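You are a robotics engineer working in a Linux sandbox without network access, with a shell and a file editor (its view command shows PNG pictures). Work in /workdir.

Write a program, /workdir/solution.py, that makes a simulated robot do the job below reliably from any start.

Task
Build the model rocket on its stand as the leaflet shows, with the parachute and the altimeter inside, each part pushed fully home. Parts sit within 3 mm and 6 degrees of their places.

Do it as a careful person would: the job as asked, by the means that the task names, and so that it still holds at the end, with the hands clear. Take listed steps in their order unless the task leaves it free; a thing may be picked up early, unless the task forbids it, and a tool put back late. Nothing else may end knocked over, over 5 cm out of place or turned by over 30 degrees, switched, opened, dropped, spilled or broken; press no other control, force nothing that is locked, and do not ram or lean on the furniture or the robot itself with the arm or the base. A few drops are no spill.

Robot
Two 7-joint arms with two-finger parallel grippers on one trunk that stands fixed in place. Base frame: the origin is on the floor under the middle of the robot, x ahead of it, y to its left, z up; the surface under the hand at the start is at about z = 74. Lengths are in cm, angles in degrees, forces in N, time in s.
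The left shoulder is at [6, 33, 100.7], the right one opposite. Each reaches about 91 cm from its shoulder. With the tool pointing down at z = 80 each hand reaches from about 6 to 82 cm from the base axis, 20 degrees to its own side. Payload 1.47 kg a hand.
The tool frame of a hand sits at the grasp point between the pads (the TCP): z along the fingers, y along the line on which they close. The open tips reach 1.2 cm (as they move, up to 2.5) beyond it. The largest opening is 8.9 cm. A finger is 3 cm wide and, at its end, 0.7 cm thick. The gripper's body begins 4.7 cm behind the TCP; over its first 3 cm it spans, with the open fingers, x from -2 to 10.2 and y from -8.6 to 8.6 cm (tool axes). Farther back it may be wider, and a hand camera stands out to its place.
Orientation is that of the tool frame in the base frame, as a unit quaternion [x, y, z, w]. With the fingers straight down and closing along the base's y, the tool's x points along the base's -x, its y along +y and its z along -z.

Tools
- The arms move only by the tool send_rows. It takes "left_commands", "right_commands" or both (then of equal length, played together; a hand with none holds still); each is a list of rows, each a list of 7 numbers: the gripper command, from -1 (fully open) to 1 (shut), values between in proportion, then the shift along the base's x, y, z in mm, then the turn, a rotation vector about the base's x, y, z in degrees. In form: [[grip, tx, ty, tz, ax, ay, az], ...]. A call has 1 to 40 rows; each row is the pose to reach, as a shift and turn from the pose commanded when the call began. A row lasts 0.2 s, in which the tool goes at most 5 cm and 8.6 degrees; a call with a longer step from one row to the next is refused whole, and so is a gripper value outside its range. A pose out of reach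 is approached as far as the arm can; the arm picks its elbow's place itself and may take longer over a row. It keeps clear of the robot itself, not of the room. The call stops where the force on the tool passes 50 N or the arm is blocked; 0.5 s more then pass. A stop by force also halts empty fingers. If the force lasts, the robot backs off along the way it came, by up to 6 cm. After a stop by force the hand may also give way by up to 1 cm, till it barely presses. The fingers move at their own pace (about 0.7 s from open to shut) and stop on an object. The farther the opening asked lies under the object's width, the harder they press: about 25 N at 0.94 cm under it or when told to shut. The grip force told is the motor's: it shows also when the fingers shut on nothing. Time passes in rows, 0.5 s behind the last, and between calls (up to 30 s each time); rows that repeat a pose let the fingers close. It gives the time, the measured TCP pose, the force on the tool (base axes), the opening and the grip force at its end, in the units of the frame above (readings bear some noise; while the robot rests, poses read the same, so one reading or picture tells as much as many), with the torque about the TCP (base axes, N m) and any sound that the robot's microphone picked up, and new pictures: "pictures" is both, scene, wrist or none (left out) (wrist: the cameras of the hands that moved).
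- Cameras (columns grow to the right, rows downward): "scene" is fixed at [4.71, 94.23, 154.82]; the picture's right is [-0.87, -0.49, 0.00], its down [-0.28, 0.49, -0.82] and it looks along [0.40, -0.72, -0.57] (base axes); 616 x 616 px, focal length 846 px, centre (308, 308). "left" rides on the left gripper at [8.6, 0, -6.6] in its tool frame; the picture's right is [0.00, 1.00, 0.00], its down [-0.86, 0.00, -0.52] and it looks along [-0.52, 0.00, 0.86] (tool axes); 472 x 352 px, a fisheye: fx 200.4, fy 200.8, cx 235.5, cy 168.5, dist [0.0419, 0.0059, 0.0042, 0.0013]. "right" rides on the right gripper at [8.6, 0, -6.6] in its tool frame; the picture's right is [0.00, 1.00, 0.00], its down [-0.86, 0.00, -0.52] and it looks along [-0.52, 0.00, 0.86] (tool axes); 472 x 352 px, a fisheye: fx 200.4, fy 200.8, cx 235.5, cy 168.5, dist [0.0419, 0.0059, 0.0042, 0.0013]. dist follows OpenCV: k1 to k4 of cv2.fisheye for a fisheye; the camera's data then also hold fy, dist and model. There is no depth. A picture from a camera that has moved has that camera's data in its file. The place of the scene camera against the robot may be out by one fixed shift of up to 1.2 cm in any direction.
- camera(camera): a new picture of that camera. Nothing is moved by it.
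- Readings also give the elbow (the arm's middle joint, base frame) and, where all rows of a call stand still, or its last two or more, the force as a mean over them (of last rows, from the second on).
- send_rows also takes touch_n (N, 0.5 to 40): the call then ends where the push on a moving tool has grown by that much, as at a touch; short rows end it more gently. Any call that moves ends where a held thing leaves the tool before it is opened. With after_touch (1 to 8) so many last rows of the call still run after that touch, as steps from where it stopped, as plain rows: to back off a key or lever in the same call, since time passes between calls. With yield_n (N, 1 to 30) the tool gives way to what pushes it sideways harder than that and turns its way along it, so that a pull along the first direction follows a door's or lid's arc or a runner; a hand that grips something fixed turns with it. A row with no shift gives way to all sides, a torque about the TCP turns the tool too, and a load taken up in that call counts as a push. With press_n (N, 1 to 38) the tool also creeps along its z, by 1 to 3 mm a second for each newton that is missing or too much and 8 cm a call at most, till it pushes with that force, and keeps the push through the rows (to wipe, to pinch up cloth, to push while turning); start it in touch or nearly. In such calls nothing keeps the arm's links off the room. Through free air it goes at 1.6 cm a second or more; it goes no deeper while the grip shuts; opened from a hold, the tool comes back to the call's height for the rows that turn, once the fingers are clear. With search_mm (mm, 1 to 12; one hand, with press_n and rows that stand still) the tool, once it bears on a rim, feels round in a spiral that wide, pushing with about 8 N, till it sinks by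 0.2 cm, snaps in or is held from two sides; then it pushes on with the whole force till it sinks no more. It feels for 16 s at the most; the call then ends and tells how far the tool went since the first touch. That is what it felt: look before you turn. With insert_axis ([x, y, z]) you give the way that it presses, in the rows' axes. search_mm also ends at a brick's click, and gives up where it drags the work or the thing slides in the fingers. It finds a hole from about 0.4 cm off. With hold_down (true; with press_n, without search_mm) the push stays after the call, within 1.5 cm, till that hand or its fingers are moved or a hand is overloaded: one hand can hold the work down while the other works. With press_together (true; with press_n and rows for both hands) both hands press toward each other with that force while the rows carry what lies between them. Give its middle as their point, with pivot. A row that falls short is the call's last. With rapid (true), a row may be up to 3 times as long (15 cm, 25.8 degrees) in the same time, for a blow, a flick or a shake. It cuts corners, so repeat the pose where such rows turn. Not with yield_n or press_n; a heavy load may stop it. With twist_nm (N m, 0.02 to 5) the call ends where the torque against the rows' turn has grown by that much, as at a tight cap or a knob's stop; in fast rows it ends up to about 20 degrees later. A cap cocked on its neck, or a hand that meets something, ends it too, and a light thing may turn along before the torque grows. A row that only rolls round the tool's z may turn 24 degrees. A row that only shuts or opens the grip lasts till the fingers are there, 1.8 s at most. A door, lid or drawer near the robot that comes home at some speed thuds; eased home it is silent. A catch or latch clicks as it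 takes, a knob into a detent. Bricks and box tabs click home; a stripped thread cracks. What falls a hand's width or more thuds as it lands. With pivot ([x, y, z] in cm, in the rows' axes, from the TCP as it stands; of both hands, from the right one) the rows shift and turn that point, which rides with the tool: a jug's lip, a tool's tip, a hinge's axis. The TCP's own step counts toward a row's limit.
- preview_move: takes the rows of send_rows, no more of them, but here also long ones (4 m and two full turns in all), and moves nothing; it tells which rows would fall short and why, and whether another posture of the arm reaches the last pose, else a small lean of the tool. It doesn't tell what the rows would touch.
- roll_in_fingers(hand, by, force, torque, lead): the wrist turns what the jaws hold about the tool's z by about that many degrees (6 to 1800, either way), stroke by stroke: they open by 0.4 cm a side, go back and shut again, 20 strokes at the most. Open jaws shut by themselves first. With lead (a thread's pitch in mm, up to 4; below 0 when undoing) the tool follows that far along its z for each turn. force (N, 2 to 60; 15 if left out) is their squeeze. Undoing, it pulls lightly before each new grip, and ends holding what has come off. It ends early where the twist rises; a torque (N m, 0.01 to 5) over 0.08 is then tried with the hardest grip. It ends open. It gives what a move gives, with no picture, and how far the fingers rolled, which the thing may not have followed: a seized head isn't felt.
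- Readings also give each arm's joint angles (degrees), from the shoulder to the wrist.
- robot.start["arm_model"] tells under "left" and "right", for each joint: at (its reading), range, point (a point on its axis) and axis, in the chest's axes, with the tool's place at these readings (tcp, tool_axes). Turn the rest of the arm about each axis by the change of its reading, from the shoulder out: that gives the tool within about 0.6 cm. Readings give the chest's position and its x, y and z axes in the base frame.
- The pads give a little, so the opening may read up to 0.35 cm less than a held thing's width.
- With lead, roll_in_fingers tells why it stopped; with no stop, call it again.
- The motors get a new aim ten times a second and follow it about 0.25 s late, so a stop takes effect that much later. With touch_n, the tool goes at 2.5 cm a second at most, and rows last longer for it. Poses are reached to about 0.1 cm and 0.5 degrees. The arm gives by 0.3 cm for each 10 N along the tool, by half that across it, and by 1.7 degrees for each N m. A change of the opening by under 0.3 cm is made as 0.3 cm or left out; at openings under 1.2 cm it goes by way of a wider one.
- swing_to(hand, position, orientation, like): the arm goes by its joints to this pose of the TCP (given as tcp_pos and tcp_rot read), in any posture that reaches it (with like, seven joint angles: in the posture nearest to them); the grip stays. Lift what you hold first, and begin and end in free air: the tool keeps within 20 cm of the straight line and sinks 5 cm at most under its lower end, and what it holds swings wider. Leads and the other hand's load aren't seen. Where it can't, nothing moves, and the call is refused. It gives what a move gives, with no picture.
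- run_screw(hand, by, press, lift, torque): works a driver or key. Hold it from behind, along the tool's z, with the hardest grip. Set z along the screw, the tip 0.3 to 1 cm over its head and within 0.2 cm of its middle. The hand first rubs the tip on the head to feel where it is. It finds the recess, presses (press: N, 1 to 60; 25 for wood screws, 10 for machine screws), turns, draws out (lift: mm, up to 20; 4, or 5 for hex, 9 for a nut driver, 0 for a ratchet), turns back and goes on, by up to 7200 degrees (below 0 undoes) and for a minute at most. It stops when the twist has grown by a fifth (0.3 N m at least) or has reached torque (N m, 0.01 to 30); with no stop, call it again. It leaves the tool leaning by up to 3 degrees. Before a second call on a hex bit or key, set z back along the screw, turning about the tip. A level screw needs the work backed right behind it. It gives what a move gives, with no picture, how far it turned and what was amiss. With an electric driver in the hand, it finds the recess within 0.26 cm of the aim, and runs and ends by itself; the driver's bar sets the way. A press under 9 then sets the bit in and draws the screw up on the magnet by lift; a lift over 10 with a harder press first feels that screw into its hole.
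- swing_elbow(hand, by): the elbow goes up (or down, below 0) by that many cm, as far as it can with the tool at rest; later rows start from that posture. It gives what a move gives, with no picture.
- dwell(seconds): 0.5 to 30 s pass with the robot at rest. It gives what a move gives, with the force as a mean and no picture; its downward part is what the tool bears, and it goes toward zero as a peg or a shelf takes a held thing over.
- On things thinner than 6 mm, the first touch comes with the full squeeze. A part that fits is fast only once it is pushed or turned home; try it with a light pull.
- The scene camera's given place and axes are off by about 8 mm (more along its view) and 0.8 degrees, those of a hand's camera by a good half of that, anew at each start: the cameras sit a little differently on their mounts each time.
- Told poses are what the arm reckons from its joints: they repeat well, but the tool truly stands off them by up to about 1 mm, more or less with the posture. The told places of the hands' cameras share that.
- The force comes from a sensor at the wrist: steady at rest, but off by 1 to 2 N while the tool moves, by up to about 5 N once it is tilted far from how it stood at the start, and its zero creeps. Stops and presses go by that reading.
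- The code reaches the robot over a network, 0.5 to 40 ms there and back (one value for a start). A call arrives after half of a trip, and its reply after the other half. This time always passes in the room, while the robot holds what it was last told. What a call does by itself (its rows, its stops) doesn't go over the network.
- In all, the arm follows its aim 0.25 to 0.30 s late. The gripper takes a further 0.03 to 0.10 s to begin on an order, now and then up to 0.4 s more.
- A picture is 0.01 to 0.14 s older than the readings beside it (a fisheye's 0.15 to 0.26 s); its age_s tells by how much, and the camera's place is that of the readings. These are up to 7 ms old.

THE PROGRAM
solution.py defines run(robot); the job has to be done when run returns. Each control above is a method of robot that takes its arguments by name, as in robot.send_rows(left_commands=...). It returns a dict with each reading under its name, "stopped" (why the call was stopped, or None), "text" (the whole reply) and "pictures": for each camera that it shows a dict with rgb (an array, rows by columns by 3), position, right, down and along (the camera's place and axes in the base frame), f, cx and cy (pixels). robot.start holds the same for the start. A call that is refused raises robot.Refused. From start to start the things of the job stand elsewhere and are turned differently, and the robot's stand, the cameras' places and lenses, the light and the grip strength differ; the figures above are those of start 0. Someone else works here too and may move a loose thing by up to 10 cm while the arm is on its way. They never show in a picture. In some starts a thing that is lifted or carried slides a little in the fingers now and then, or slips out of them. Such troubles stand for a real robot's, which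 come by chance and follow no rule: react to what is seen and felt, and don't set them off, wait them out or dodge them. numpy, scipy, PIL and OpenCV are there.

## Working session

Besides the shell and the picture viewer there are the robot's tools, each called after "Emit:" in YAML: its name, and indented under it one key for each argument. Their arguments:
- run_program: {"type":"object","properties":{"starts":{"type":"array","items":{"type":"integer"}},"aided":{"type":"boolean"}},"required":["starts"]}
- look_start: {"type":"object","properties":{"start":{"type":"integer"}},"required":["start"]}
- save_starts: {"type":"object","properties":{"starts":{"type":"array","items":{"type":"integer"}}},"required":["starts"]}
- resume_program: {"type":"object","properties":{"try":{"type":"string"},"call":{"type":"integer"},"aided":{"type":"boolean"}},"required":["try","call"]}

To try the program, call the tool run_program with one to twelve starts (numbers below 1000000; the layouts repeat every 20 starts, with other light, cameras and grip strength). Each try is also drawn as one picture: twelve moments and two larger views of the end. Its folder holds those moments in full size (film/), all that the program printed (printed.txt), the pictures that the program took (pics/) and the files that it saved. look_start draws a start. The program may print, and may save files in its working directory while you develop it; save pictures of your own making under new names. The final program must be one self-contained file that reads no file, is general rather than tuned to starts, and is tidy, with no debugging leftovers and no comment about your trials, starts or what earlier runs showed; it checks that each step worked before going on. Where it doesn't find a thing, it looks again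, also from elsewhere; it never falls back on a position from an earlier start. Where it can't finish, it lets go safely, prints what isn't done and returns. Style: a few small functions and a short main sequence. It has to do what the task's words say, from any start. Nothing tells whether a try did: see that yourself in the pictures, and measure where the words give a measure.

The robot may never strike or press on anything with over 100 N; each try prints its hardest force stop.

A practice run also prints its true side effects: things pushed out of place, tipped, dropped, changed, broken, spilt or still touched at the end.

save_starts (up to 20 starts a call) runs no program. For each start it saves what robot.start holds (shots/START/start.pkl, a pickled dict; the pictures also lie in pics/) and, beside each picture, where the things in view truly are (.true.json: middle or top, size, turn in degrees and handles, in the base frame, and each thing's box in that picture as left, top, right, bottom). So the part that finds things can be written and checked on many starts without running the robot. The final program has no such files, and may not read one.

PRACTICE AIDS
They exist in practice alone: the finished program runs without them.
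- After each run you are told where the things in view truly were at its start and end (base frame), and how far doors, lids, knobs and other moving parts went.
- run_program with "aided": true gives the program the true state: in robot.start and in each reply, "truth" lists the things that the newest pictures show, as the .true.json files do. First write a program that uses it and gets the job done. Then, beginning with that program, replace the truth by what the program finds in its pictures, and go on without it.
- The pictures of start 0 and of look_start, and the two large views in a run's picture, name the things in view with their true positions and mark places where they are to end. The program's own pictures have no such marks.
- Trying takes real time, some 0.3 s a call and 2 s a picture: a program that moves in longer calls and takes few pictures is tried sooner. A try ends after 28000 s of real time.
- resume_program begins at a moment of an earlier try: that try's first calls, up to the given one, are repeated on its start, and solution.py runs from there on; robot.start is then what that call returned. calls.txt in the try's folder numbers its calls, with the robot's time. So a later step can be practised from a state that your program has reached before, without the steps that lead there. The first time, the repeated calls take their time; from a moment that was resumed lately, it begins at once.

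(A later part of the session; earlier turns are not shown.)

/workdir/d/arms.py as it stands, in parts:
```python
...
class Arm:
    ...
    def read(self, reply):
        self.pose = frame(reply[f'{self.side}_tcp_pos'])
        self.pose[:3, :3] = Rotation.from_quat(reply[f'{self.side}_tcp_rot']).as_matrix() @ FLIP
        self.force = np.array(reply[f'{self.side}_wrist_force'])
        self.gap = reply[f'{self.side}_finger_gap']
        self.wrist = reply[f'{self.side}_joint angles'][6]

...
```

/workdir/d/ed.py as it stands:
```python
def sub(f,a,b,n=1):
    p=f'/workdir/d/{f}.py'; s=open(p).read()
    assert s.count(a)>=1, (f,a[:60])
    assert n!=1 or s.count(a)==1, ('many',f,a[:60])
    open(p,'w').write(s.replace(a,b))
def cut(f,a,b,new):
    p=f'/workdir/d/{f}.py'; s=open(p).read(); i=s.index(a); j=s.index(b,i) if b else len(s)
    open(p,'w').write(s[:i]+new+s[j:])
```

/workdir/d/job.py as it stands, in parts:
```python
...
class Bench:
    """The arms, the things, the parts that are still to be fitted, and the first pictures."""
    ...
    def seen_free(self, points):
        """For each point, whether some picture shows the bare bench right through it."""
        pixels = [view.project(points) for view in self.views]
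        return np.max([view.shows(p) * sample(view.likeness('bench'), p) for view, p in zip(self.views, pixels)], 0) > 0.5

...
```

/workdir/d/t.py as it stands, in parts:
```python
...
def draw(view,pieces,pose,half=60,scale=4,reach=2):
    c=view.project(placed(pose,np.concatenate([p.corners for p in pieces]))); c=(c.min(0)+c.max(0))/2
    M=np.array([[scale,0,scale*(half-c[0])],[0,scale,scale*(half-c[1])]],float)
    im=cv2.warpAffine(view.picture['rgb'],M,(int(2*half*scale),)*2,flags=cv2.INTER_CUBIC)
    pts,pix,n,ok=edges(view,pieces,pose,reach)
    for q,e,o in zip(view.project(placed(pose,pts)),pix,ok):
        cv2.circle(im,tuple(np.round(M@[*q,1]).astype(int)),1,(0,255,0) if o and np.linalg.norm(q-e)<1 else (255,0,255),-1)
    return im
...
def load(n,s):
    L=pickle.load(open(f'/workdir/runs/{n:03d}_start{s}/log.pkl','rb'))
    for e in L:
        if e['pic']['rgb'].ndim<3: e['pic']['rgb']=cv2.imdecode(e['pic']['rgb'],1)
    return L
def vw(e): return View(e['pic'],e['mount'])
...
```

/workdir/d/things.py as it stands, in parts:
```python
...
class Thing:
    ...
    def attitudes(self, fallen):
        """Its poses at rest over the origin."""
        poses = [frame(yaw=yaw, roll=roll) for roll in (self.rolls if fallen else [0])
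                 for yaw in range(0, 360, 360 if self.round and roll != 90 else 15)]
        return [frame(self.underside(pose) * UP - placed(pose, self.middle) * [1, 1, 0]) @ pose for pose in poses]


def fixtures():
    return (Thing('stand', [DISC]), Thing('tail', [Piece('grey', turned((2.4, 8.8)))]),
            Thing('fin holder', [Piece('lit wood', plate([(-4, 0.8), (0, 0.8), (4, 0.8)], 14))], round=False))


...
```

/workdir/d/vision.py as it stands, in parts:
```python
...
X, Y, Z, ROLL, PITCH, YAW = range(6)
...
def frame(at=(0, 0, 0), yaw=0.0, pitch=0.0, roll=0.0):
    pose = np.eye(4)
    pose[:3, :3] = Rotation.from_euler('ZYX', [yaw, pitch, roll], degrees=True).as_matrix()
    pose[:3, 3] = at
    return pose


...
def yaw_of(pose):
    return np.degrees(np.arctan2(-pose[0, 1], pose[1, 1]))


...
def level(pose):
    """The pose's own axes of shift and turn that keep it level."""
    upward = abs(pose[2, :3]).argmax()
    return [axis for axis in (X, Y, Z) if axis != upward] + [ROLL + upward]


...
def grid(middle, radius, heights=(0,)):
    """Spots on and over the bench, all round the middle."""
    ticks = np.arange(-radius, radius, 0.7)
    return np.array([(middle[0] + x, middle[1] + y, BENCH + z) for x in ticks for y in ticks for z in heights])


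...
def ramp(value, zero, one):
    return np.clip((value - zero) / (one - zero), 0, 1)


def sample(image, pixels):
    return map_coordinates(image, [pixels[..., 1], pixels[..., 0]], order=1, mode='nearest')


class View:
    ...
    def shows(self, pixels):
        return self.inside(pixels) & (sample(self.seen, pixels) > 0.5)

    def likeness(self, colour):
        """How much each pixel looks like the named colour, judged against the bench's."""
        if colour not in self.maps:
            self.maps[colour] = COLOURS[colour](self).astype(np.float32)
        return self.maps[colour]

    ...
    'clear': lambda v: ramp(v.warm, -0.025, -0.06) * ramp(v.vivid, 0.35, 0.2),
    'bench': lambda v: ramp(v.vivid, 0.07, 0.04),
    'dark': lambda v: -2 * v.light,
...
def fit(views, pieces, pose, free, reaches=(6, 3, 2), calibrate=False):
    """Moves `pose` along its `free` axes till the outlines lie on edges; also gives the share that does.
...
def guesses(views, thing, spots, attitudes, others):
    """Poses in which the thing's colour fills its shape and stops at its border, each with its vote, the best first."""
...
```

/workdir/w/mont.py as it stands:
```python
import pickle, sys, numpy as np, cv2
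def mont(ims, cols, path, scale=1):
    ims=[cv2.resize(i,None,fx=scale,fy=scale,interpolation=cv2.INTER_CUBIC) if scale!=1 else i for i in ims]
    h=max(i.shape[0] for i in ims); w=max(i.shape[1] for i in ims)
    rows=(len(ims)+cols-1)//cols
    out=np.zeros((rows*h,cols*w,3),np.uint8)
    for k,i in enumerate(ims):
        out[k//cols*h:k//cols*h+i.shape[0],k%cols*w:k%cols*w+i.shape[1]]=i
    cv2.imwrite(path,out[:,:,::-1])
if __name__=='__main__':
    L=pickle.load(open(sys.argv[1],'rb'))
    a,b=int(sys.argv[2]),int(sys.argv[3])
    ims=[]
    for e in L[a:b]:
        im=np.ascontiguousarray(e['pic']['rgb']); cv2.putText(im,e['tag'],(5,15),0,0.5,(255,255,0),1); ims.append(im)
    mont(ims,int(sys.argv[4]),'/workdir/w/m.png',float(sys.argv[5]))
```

Emit:
run_program:
  starts: [10,11,12]
  aided: true

```text
start 10: the program ran to its end; ended at 1182 s after 672 calls; force stops 0; side effects: none; picture: runs/025_start10/film.png
truly, at the start (base frame, cm): rocket fin middle [38.5, 0.6, 77.3], turned 2.0 degrees; rocket fin middle [38.6, -3.9, 77.3], turned 2.0 degrees; rocket fin middle [38.8, -8.4, 77.3], turned 2.0 degrees; white body tube middle [53.3, -1.0, 78.5], turned -84.0 degrees; packed parachute middle [53.1, -20.6, 76.4], turned 26.0 degrees; blue coupler middle [46.1, -26.4, 75.7], turned -115.0 degrees; rocket altimeter middle [55.2, -10.3, 75.7], turned 171.0 degrees; clear payload tube middle [39.9, -33.9, 76.8], turned -121.0 degrees; red nose cone middle [30.8, 19.6, 77.8], turned 46.0 degrees; rocket tail middle [48.1, -11.0, 79.0], turned -90.0 degrees; fin holder middle [38.5, -3.9, 74.9], turned -88.0 degrees; folded teal t-shirt middle [43.8, 39.8, 77.1], turned -89.0 degrees; rocket leaflet middle [79.0, -19.8,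 87.3], turned -78.0 degrees; folded teal t-shirt middle [44.1, 40.2, 75.0], turned -91.0 degrees
truly, at the end (base frame, cm): rocket fin middle [45.4, -15.1, 78.2], turned -120.0 degrees; rocket fin middle [45.5, -6.7, 78.2], turned 119.0 degrees; rocket fin middle [52.7, -11.0, 78.2], turned 0.0 degrees; white body tube middle [45.1, -10.8, 86.0], turned -88.0 degrees; packed parachute middle [53.1, -20.6, 76.4], turned 26.0 degrees; blue coupler middle [46.1, -26.4, 75.7], turned -115.0 degrees; rocket altimeter middle [36.6, -20.5, 75.7], turned 158.0 degrees; clear payload tube middle [39.9, -33.9, 76.8], turned -121.0 degrees; red nose cone middle [30.8, 19.6, 77.8], turned 46.0 degrees; folded teal t-shirt middle [43.8, 39.8, 77.1], turned -89.0 degrees; folded teal t-shirt middle [44.1, 40.2, 75.0], turned -91.0 degrees
Trouble: the fin 1 slipped out of the fingers
Trouble: the body tube slipped out of the fingers
Trouble: the body tube was not found
Trouble: the body tube was not found
Trouble: the body tube was not found
Trouble: the body tube was not found
Not fitted: body tube, parachute, coupler, altimeter, clear tube, nose cone

start 11: the program ran to its end; ended at 1255 s after 688 calls; force stops 0; side effects: none; picture: runs/025_start11/film.png
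truly, at the start (base frame, cm): rocket fin middle [36.5, 16.0, 77.3], turned 31.0 degrees; rocket fin middle [38.8, 12.1, 77.3], turned 31.0 degrees; rocket fin middle [41.1, 8.2, 77.3], turned 31.0 degrees; white body tube middle [67.0, 9.9, 78.5], turned 172.0 degrees; packed parachute middle [54.2, 8.7, 76.4], turned 103.0 degrees; blue coupler middle [57.3, -16.3, 75.7], turned -55.0 degrees; rocket altimeter middle [55.3, -4.9, 75.7], turned 132.0 degrees; clear payload tube middle [35.8, -28.5, 76.8], turned -108.0 degrees; red nose cone middle [50.9, 20.3, 77.8], turned 159.0 degrees; rocket tail middle [48.1, -6.0, 79.0], turned -90.0 degrees; folded teal t-shirt middle [43.8, 44.8, 77.1], turned -89.0 degrees; folded teal t-shirt middle [44.1, 45.2, 75.0], turned -91.0 degrees; fin holder middle [38.7, 12.0, 74.9], turned -59.0 degrees
truly, at the end (base frame, cm): rocket fin middle [45.2, -10.2, 78.2], turned -121.0 degrees; rocket fin middle [45.4, -1.8, 78.2], turned 119.0 degrees; rocket fin middle [52.6, -6.1, 78.2], turned -1.0 degrees; white body tube middle [49.0, -5.0, 86.4], turned 141.0 degrees; packed parachute middle [54.2, 8.7, 76.4], turned 103.0 degrees; blue coupler middle [57.3, -16.3, 75.7], turned -55.0 degrees; rocket altimeter middle [47.8, -21.0, 75.7], turned 119.0 degrees; clear payload tube middle [35.8, -28.5, 76.8], turned -108.0 degrees; red nose cone middle [50.9, 20.3, 77.8], turned 159.0 degrees; folded teal t-shirt middle [43.8, 44.8, 77.1], turned -89.0 degrees; folded teal t-shirt middle [44.1, 45.2, 75.0], turned -91.0 degrees
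Trouble: the body tube slipped out of the fingers
Trouble: the body tube was not found
Trouble: the body tube was not found
Trouble: the body tube was not found
Trouble: the body tube was not found
Not fitted: body tube, parachute, coupler, altimeter, clear tube, nose cone

start 12: the program ran to its end; ended at 1650 s after 936 calls; force stops 0; side effects: none; picture: runs/025_start12/film.png
truly, at the start (base frame, cm): rocket fin middle [26.3, 24.2, 77.3], turned 36.0 degrees; rocket fin middle [28.9, 20.5, 77.3], turned 36.0 degrees; rocket fin middle [31.5, 16.9, 77.3], turned 36.0 degrees; white body tube middle [50.6, -11.4, 78.5], turned -65.0 degrees; packed parachute middle [31.5, -12.9, 76.4], turned 175.0 degrees; blue coupler middle [29.3, -34.4, 75.7], turned -173.0 degrees; rocket altimeter middle [51.6, 8.6, 75.7], turned 127.0 degrees; clear payload tube middle [33.7, 0.1, 76.8], turned -51.0 degrees; red nose cone middle [42.2, 13.7, 77.8], turned -2.0 degrees; rocket tail middle [43.1, -1.0, 79.0], turned -90.0 degrees; fin holder middle [28.8, 20.5, 74.9], turned -54.0 degrees; folded teal t-shirt middle [38.8, 49.8, 77.1], turned -89.0 degrees; folded teal t-shirt middle [39.1, 50.2, 75.0], turned -91.0 degrees; rocket leaflet middle [71.7, 5.6, 87.3], turned -87.0 degrees
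truly, at the end (base frame, cm): rocket fin middle [40.3, -5.1, 78.2], turned -120.0 degrees; rocket fin middle [40.4, 3.2, 78.2], turned 120.0 degrees; rocket fin middle [47.6, -1.0, 78.2], turned 0.0 degrees; white body tube middle [42.8, -0.9, 85.3], turned -59.0 degrees; blue coupler middle [42.8, -0.9, 90.3], turned -110.0 degrees; rocket altimeter middle [27.3, 0.2, 75.7], turned 132.0 degrees; clear payload tube middle [42.9, 23.2, 76.8], turned 69.0 degrees; red nose cone middle [42.2, 13.7, 77.8], turned -2.0 degrees; folded teal t-shirt middle [38.8, 49.8, 77.1], turned -89.0 degrees; folded teal t-shirt middle [39.1, 50.2, 75.0], turned -91.0 degrees
Trouble: the clear tube is not where it was
Trouble: the body tube slipped out of the fingers
Trouble: the parachute slipped out of the fingers
Trouble: the coupler slipped out of the fingers
Trouble: the altimeter slipped out of the fingers
Trouble: there was no room to take the altimeter
Trouble: there was no room to take the altimeter
Trouble: there was no room to take the altimeter
Trouble: there was no room to take the altimeter
Not fitted: altimeter, clear tube, nose cone
```

```bash
cd /workdir; python3 -W ignore d/s.py 25 | cut -c1-170 | head -60; python3 - <<'E'
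import cv2,glob,numpy as np
ims=[cv2.resize(cv2.imread(sorted(glob.glob(f'/workdir/runs/025_start{s}/film/*'))[-1])[130:480,130:480],None,fx=1.5,fy=1.5) for s in (10,11,12)]
cv2.imwrite('/workdir/w/m.png',np.hstack(ims))
E
```

```text
== 025_start10
 115  27  fin 1  right | >> ['stopped in row 5 (right hand): the held thing left the tool; the commanded pose is now the measured one']
 115  27  fin 1  right | TROUBLE the fin 1 slipped out of the fingers
 338  56  body t right | DROP body tube [47.11, -10.83, 92.74]
 339  56  body t right | >> []
 339  56  body t right | TROUBLE the body tube slipped out of the fingers
 347  58  body t right | seated body tube 0.12 [-0.01 -0.21 0.45] err [ 2.52 -0.32 -0.7 ] true [45.1, -10.8, 86.0] tilt 0/34 [0.0]
 382  66  body t right | >> ['right hand out of reach, approached as far as the arm can: row 1 (row 1: the arm is stretched; short by 0.6 cm and 0.0 degrees)']
 382  66  body t right | short right [ 75.21 -35.84 98. ] 160.00 [-6.03 -0.05 -0.9 -0.02 -0.11 0.08]
 387  68  body t right | seek body tube NONE
 435  80  body t right | TROUBLE the body tube was not found
 441  82  body t right | seated body tube 0.12 [-0.1 -0.18 0.41] err [ 2.52 -0.32 -0.7 ] true [45.1, -10.8, 86.0] tilt 0/34 [0.0]
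 513 100  body t right | TROUBLE the body tube was not found
 519 102  body t right | seated body tube 0.11 [-0.04 -0.13 0.52] err [ 2.52 -0.32 -0.7 ] true [45.1, -10.8, 86.0] tilt 0/34 [0.0]
 591 120  body t right | TROUBLE the body tube was not found
 671 140  body t right | END ['body tube', 'parachute', 'coupler', 'altimeter', 'clear tube', 'nose cone']
== 025_start11
 268  42  body te left | DROP body tube [48.44, -5.81, 92.74]
 269  42  body te left | >> []
 269  42  body te left | TROUBLE the body tube slipped out of the fingers
 309  51  body te left | >> ['right hand out of reach, approached as far as the arm can: row 1 (row 1: the arm is stretched; short by 1.6 cm and 0.0 degrees)']
 309  51  body te left | short right [ 74.78 -19.16 98. ] -115.00 [-15.71 -3.47 -0.8 -0.03 0.25 0.25]
 313  52  body te left | >> ['right hand out of reach, approached as far as the arm can: row 2 (row 2: the arm is stretched; short by 2.1 cm and 0.0 degrees)']
 313  52  body te left | short right [ 75.82 -21.66 98. ] 160.00 [-21.86 -2.7 0. 0.11 -0.02 -0.04]
 318  54  body te left | seek body tube NONE
 366  66  body te left | TROUBLE the body tube was not found
 404  75  body te left | >> ['right hand out of reach, approached as far as the arm can: row 1 (row 1: the arm is stretched; short by 1.5 cm and 0.0 degrees)']
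 404  75  body te left | short right [ 74.74 -19.14 98. ] -115.00 [-15.35 -2.36 -0.3 -0.22 0.13 0.35]
 408  76  body te left | >> ['right hand out of reach, approached as far as the arm can: row 2 (row 2: the arm is stretched; short by 2.0 cm and 0.0 degrees)']
 408  76  body te left | short right [ 75.78 -21.64 98. ] 160.00 [-20.09 -3.99 0.4 -0.13 -0.09 -0.39]
 413  78  body te left | seek body tube NONE
 445  85  body te left | >> ['right hand out of reach, approached as far as the arm can: row 2 (row 2: the arm is stretched; short by 1.9 cm and 0.0 degrees)']
 445  85  body te left | short right [ 74.88 -17.66 98. ] -115.00 [-18.46 -4.16 -0.4 0.06 -0.1 0.09]
 449  86  body te left | >> ['right hand out of reach, approached as far as the arm can: row 2 (row 2: the arm is stretched; short by 2.4 cm and 0.0 degrees)']
 449  86  body te left | short right [ 75.91 -20.16 98. ] 160.00 [-23.01 -4.59 -0.9 0.09 -0.13 0.19]
 454  88  body te left | seek body tube NONE
 478  94  body te left | TROUBLE the body tube was not found
 516 103  body te left | >> ['right hand out of reach, approached as far as the arm can: row 1 (row 1: the arm is stretched; short by 1.8 cm and 0.0 degrees)']
 516 103  body te left | short right [ 74.76 -18.19 98. ] -115.00 [-17.1 -3.95 -0.6 -0.16 0.04 0.09]
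 520 104  body te left | >> ['right hand out of reach, approached as far as the arm can: row 2 (row 2: the arm is stretched; short by 2.2 cm and 0.0 degrees)']
 520 104  body te left | short right [ 75.79 -20.69 98. ] 160.00 [-22.24 -4.18 0. 0.02 0.11 -0.04]
 525 106  body te left | seek body tube NONE
 557 113  body te left | >> ['right hand out of reach, approached as far as the arm can: row 2 (row 2: the arm is stretched; short by 2.0 cm and 0.0 degrees)']
 557 113  body te left | short right [ 75.35 -19.68 98. ] -115.00 [-19.49 -3.58 -0.7 0.1 0.06 0.09]
 561 114  body te left | >> ['right hand out of reach, approached as far as the arm can: row 2 (row 2: the arm is stretched; short by 2.5 cm and 0.0 degrees)']
 561 114  body te left | short right [ 76.38 -22.18 98. ] 160.00 [-25.23 -3.91 0.5 -0.15 -0.21 0.19]
 566 116  body te left | seek body tube NONE
 590 122  body te left | TROUBLE the body tube was not found
 628 131  body te left | >> ['right hand out of reach, approached as far as the arm can: row 1 (row 1: the arm is stretched; short by 1.6 cm and 0.0 degrees)']
 628 131  body te left | short right [ 74.75 -19.2 98. ] -115.00 [-15.02 -3.34 -0.5 -0.06 0.1 0.09]
 632 132  body te left | >> ['right hand out of reach, approached as far as the arm can: row 2 (row 2: the arm is stretched; short by 2.0 cm and 0.0 degrees)']
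 632 132  body te left | short right [ 75.79 -21.69 98. ] 160.00 [-20.07 -2.97 -0.3 0.09 -0.13 -0.04]
 637 134  body te left | seek body tube NONE
 685 146  body te left | TROUBLE the body tube was not found
 687 146  body te left | END ['body tube', 'parachute', 'coupler', 'altimeter', 'clear tube', 'nose cone']
== 025_start12
  86  23   | seek fin holder NONE
 130  34  clear  right | confirm clear tube 0.00 [ 0. -0. 0.] err [-0.39 -5.37 0. ] true [34.1, 5.5, 76.8] tilt 0/0
 130  34  clear  right | TROUBLE the clear tube is not where it was
 170  44  clear  right | seek clear tube err [0.08 0.03 0. ] true [34.1, 5.5, 76.8] tilt 0/0
```

View /workdir/w/m.png

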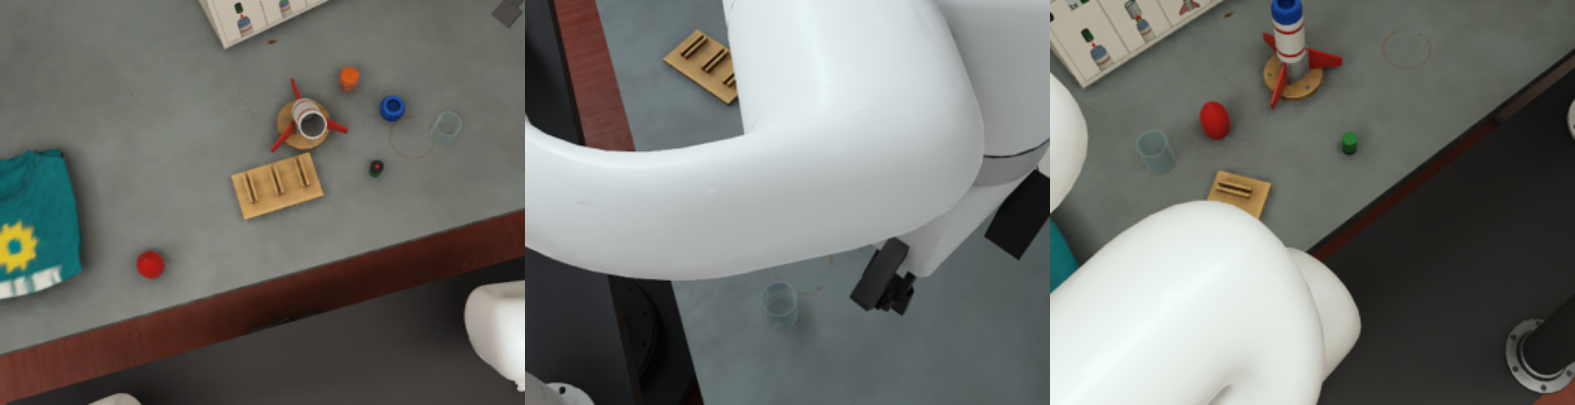

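```bash
cd /workdir; python3 - <<'E'
import glob,re
for f in sorted(glob.glob('runs/*/out.txt')):
    n=int(f.split('/')[1][:3])
    cur='';ev=[];seq=[];drop=False
    for l in open(f):
        w=l[15:].strip() if n>=16 else l.strip()
        m=re.search(r'grasp (fin|body|para|coup|alti|clear|nose)',l)
        if m: cur=m[1]; seq.append(cur[0]); drop=False
        if 'DROP' in l: drop=True
        if 'left the tool' in l and not drop and 'TROUBLE' not in l: ev.append(f'{len(seq)}:{cur} SLIP')
        m=re.search(r'touch.*?\[(.*?)\]',l)
        if m and '>>' not in l:
            try:
                v=[float(x) for x in m[1].split()]
                if abs(v[2])>0.3: ev.append(f'{len(seq)}:{cur} {v[2]:.1f}')
            except: pass
    if ev: print(f.split('/')[1],''.join(seq),ev)
E
ls runs | wc -l; python3 -W ignore d/s.py 25 12 | cut -c1-170 | tail -32
```

```text
015_start0 paff ['4:fin SLIP']
016_start7 cfff ['3:fin -1.9', '4:fin SLIP']
016_start8 afffbpcacn ['7:coup -0.5']
017_start8 f ['1:fin SLIP']
022_start7 cfffffbpcacn ['2:fin -1.3', '4:fin SLIP']
024_start0 pafffbpcacn ['4:fin -2.7']
024_start8 afffffffbpccacn ['2:fin SLIP', '4:fin -0.6', '4:fin -0.3', '5:fin SLIP', '7:fin SLIP']
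025_start10 affffb ['2:fin SLIP']
62
 458  87  body te left | grasp body tube left yaw 5.07 up 1.00 rel 0.00 cost 2.14 room 0.67
 475  90  body te left | confirm body tube 0.44 [-0.2 -0.04 0. ] err [-0.08 0.05 -0.04] true [42.1, -11.4, 110.6] tilt 0/0
 521  96  parach right | DROP parachute [41.7, -0.8, 98.61]
 522  96  parach right | >> []
 522  96  parach right | TROUBLE the parachute slipped out of the fingers
 534  98  parach right | seated parachute 0.15 [ 0.05 0.33 -0.34] err [-0.69 0.19 -5.6 ] true [43.4, -1.2, 90.8] tilt 0/52 [0.0]
 572 108  parach right | seek parachute err [-0.21 0.02 -0.05] true [43.4, -1.2, 90.8] tilt 54/52
 622 115  couple right | DROP coupler [36.38, -15.99, 97.04]
 623 115  couple right | >> []
 623 115  couple right | TROUBLE the coupler slipped out of the fingers
 631 117  couple right | seated coupler 0.22 [ 0.08 -0.11 0.12] err [-3.69 29.19 14.53] true [46.4, -30.2, 75.8] tilt 0/0 [0.0]
 669 127  couple right | seek coupler err [-0.07 -0.04 -0.06] true [46.4, -30.2, 75.8] tilt 0/0
 717 134  altimer left | DROP altimeter [43.38, -1.13, 99.53]
 718 134  altimer left | >> []
 718 134  altimer left | TROUBLE the altimeter slipped out of the fingers
 726 136  altimer left | seated altimeter 0.29 [-0.03 0.09 -0.9 ] err [12.11 1.46 16.95] true [30.7, -2.4, 75.7] tilt 0/180 [0.0]
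 764 146  altimer left | seek altimeter err [-0.08 -0.02 -0.05] true [30.7, -2.4, 75.7] tilt 180/180
 766 146  altimer left | DRAG altimeter [30.62 -2.42 75.65] [-0.87 -0.5 0. ] 2.43
 771 146  altimer left | TROUBLE there was no room to take the altimeter
 778 148  altimer left | seated altimeter 0.30 [-0.04 0.12 -1.02] err [17.01 4.29 16.95] true [25.7, -5.3, 75.7] tilt 0/180 [0.0]
 816 158  altimer left | seek altimeter err [-0.13 0. -0.05] true [25.7, -5.3, 75.7] tilt 180/180
 818 158  altimer left | DRAG altimeter [25.57 -5.3 75.65] [0.26 0.97 0. ] 7.43
 823 158  altimer left | TROUBLE there was no room to take the altimeter
 830 160  altimer left | seated altimeter 0.29 [-0.02 0.06 -1.02] err [15.51 -1.11 16.95] true [27.2, 0.1, 75.7] tilt 0/180 [0.0]
 871 170  altimer left | seek altimeter err [-0. 0.08 -0.05] true [27.2, 0.1, 75.7] tilt 180/180
 873 170  altimer left | DRAG altimeter [27.2 0.18 75.65] [-0.26 -0.97 0. ] 5.72
 878 170  altimer left | TROUBLE there was no room to take the altimeter
 885 172  altimer left | seated altimeter 0.31 [ 0.01 0.08 -0.83] err [17.11 4.66 16.95] true [25.7, -5.6, 75.7] tilt 0/180 [0.0]
 923 182  altimer left | seek altimeter err [-0.05 -0.03 -0.05] true [25.7, -5.6, 75.7] tilt 180/180
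 925 182  altimer left | DRAG altimeter [25.65 -5.63 75.65] [0.26 0.97 0. ] 7.41
 930 182  altimer left | TROUBLE there was no room to take the altimeter
 932 182  altimer left | END ['altimeter', 'clear tube', 'nose cone']
```

```bash
cd /workdir; cat > d/t19.py <<'E'
exec(open('/workdir/d/t.py').read())
ims=[]
for n,s in ((25,10),(25,11),(25,12),(24,9),(24,0),(23,1),(23,3),(22,7)):
    L=load(n,s); V=[vw(e) for e in L[:20]]
    class B: views=V
    sp=grid((45,0),50); f=Bench.seen_free(B,sp).reshape(143,143).astype(np.float32)
    b=cv2.blur(f,(29,29))>0.5
    im=np.dstack([f*200,f*120+b*120,f*120]).astype(np.uint8)[::-1,::-1]
    ims.append(cv2.resize(im,None,fx=2.5,fy=2.5,interpolation=cv2.INTER_NEAREST))
mont(ims,4,'/workdir/w/m.png')
E
python3 d/t19.py; grep "seek fin holder" runs/025_start12/out.txt | head -2;  grep -A8 "seated body" runs/025_start10/out.txt | head -0; grep "guess body" runs/025_start10/out.txt | head -10 | cut -c1-150
```

```text
  86  23   132 seek fin holder [28.78 20.5  74.8 ] NONE
 124  33   197 seek fin holder [28.8  20.47 74.8 ] err [ 0.03  0.01 -0.1 ] true [28.8, 20.5, 74.9] tilt 0/0
 371  64   584       guess body tube [ 73.33 -35.15  76.16] [-0.18  0.98  0.  ] vote 0.66 share 0.30 0.32
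 371  64   584       guess body tube [ 73.97 -37.45  75.93] [ 0.35 -0.91 -0.21] vote 0.60 share 0.27 0.31
 371  64   584       guess body tube [ 74.   -36.14  75.53] [-0.12  0.98 -0.13] vote 0.59 share 0.27 0.32
 371  64   584       guess body tube [ 73.34 -35.15  76.16] [-0.18  0.98  0.  ] vote 0.58 share 0.30 0.33
 371  64   584       guess body tube [66.69 -2.18 76.16] [ 0.18 -0.98  0.  ] vote 0.57 share 0.19 0.19
 371  64   584       guess body tube [ 71.61 -26.67  76.16] [-0.2   0.98  0.  ] vote 0.56 share 0.24 0.26
 371  64   584       guess body tube [ 69.1  -17.66  77.16] [-0.2   0.98 -0.03] vote 0.55 share 0.22 0.26
 371  64   584       guess body tube [ 69.93 -18.36  76.16] [-0.2   0.98  0.  ] vote 0.54 share 0.24 0.24
 371  64   584       guess body tube [ 73.6  -35.54  75.91] [ 0.18 -0.98  0.04] vote 0.54 share 0.24 0.28
 371  64   584       guess body tube [ 71.38 -33.15  79.4 ] [0.33 0.94 0.04] vote 0.54 share 0.17 0.20
```

View /workdir/w/m.png

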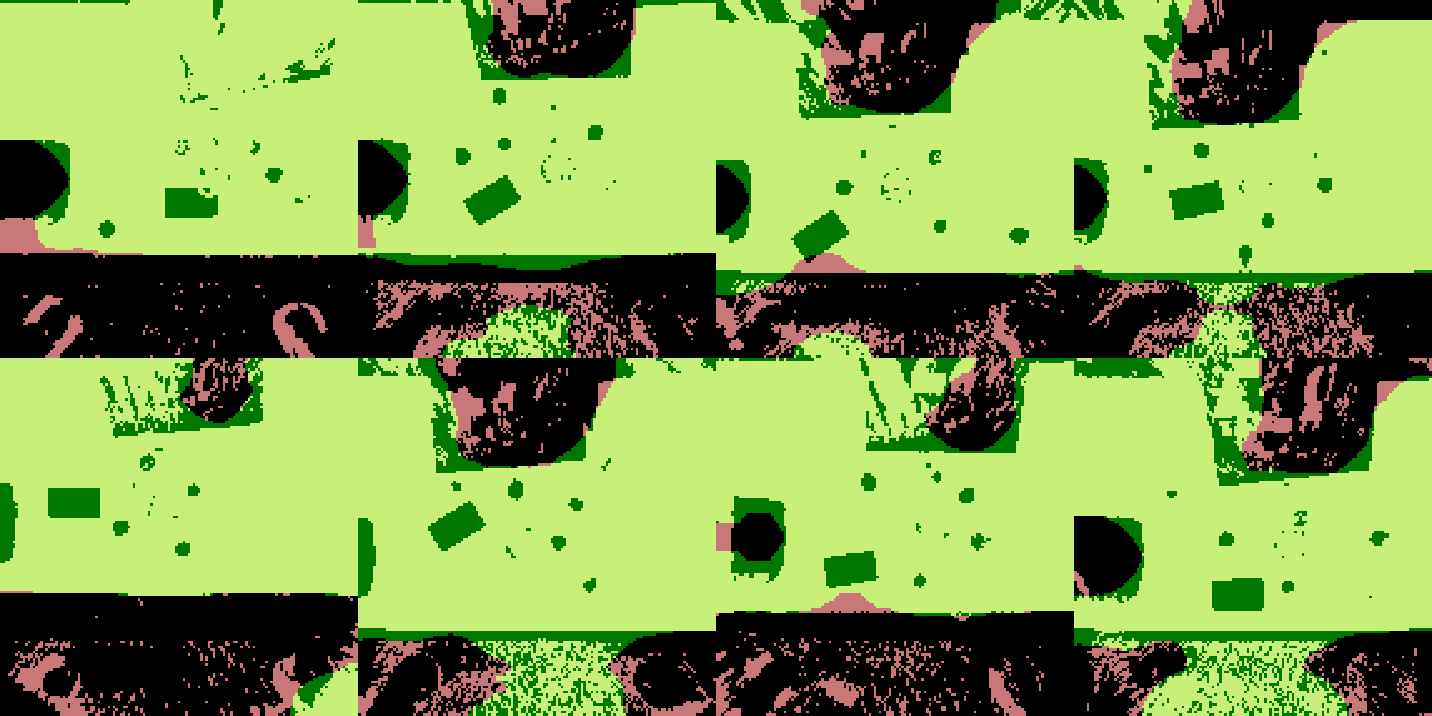

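```bash
cd /workdir; python3 - <<'E'
import sys; sys.path.insert(0,'d')
from ed import *
sub('vision',"'bench': lambda v: ramp(v.vivid, 0.07, 0.04),","'bench': lambda v: ramp(v.vivid, 0.07, 0.04) * ramp(v.light, 0.3, 0.2),")
sub('job',"""        return np.max([view.shows(p) * sample(view.likeness('bench'), p) for view, p in zip(self.views, pixels)], 0) > 0.5""","""        return sum(view.shows(p) * sample(view.likeness('bench'), p) for view, p in zip(self.views, pixels)) > 1.3""")
sub('job',"whether some picture shows","whether pictures show")
E
python3 d/t19.py; cat > d/t20.py <<'E'
exec(open('/workdir/d/t.py').read())
ims=[]
for n,s in ((25,10),(25,11),(25,12),(24,9),(24,0),(24,8),(23,1),(23,3),(22,7),(22,4),(22,2)):
    L=load(n,s); V=[vw(e) for e in L[20:24]]
    t=[t for e in L[20:24] for t in e['truth'] if 'holder' in t['name']][0]
    h=fixtures()[2]; p,sh=fit(V,h.pieces,frame((*t['centre'][:2],74),t['yaw']+90),[X,Y,YAW],(14,7,3,2))
    print(n,s,L[20]['pos'],sh,p[:2,3]-t['centre'][:2])
    if s==12: ims=[draw(v,h.pieces,p,80,2) for v in V]
mont(ims,4,'/workdir/w/m2.png')
E
python3 d/t20.py
```

```text
25 10 [36.57, -2.88, 97.93] 0.8909090909090909 [-0.19 -0.1 ]
25 11 [36.97, 10.97, 86.04] 0.8613636363636363 [ 0.05 -0.03]
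25 12 [27.06, 19.51, 85.99] 0.8477272727272728 [0.02 0.02]
24 9 [37.01, 14.17, 86.01] 0.8477272727272728 [-0.   -0.08]
24 0 [52.5, 27.69, 85.94] 0.8181818181818182 [-0.13 -0.12]
24 8 [29.08, 16.38, 85.97] 0.8068181818181818 [-0.02  0.06]
23 1 [45.87, 21.09, 98.0] 0.9136363636363637 [0.   0.08]
23 3 [34.01, 10.98, 85.96] 0.8454545454545455 [ 0.16 -0.06]
22 7 [26.99, 2.77, 85.93] 0.8340909090909091 [-0.13  0.07]
22 4 [44.11, 12.73, 85.97] 0.6113636363636363 [-0.96  0.77]
22 2 [38.69, 14.42, 86.06] 0.8272727272727273 [0.06 0.13]
```

View /workdir/w/m.png

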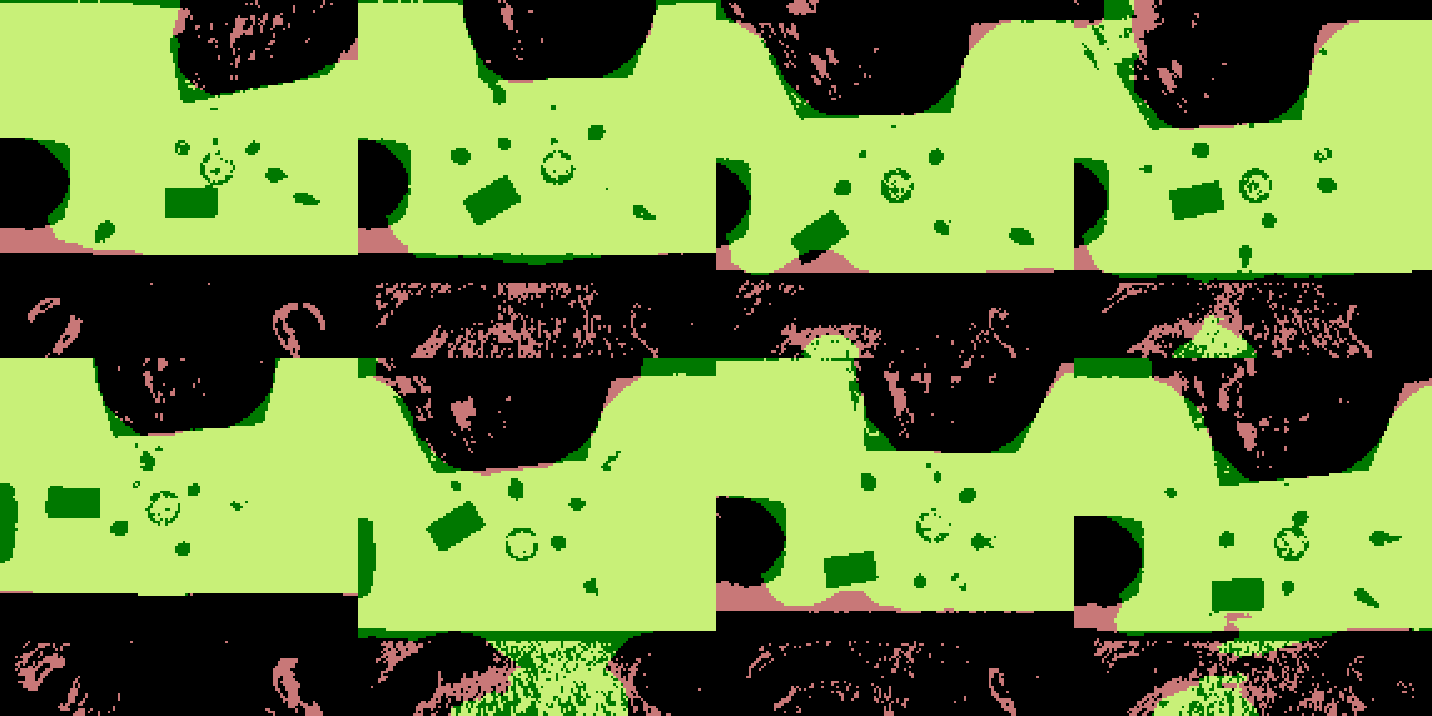

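View /workdir/w/m2.png

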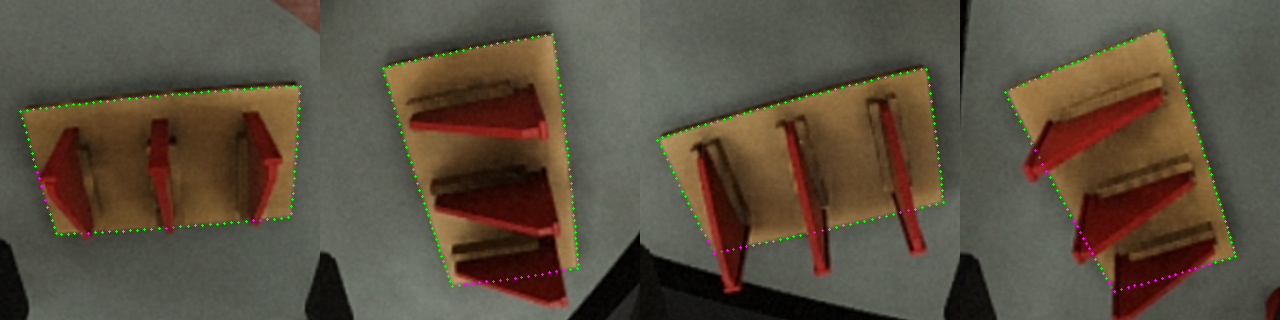

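```bash
cd /workdir; grep "holder\|fins" runs/022_start4/out.txt | head; cat > d/t20.py <<'E'
exec(open('/workdir/d/t.py').read())
L=load(22,4)
for e in L[20:25]: print([(t['centre'],t['yaw']) for t in e['truth'] if 'holder' in t['name']], e['tag'])
L=load(25,12); V=[vw(e) for e in L[20:24]]; st,ta,h=fixtures(); st.pose=ta.pose=L[20]['poses']['stand']
sp=grid((28.78,20.5),4)
for k,(g,v) in zip(range(4),guesses(V,h,sp,h.attitudes(False),[st,ta])):
    p,sh=fit(V,h.pieces,g,level(g),(14,7,3,2)); print(g[:3,3],yaw_of(g),v,p[:3,3],yaw_of(p),sh)
print(h.middle)
E
python3 d/t20.py
```

```text
  89  23   131 seek fin holder [45.85 13.69 74.8 ] err [-0.06 -0.03 -0.1 ] true [45.0, 14.5, 74.9] tilt 0/0
  89  23   131 fins [0.12 0.11 0.22 0.6  0.47 0.58]
[([45.9, 13.7, 74.9], -117.0)] 20 look_round
[([45.0, 14.5, 74.9], -117.0)] 21 look_round
[([45.0, 14.5, 74.9], -117.0)] 22 look_round
[([45.0, 14.5, 74.9], -117.0)] 23 look_round
[([45.0, 14.5, 74.9], -117.0)] 24 take
[28.98 20.7  74.  ] 75.0 0.6021945305572923 [29.27 20.89 74.  ] 71.91517043879932 0.07954545454545454
[28.98 20.7  74.  ] -105.00000000000001 0.6021945305572923 [29.21 20.87 74.  ] -108.72330494211937 0.05
[28.98 20.7  74.  ] -0.0 0.5344324772672135 [29.22 20.58 74.  ] 17.849291853782983 0.10454545454545454
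[28.98 20.7  74.  ] 180.0 0.5344324772672135 [29.32 20.61 74.  ] -166.17501307005244 0.07272727272727272
[0.  0.  0.8]
```

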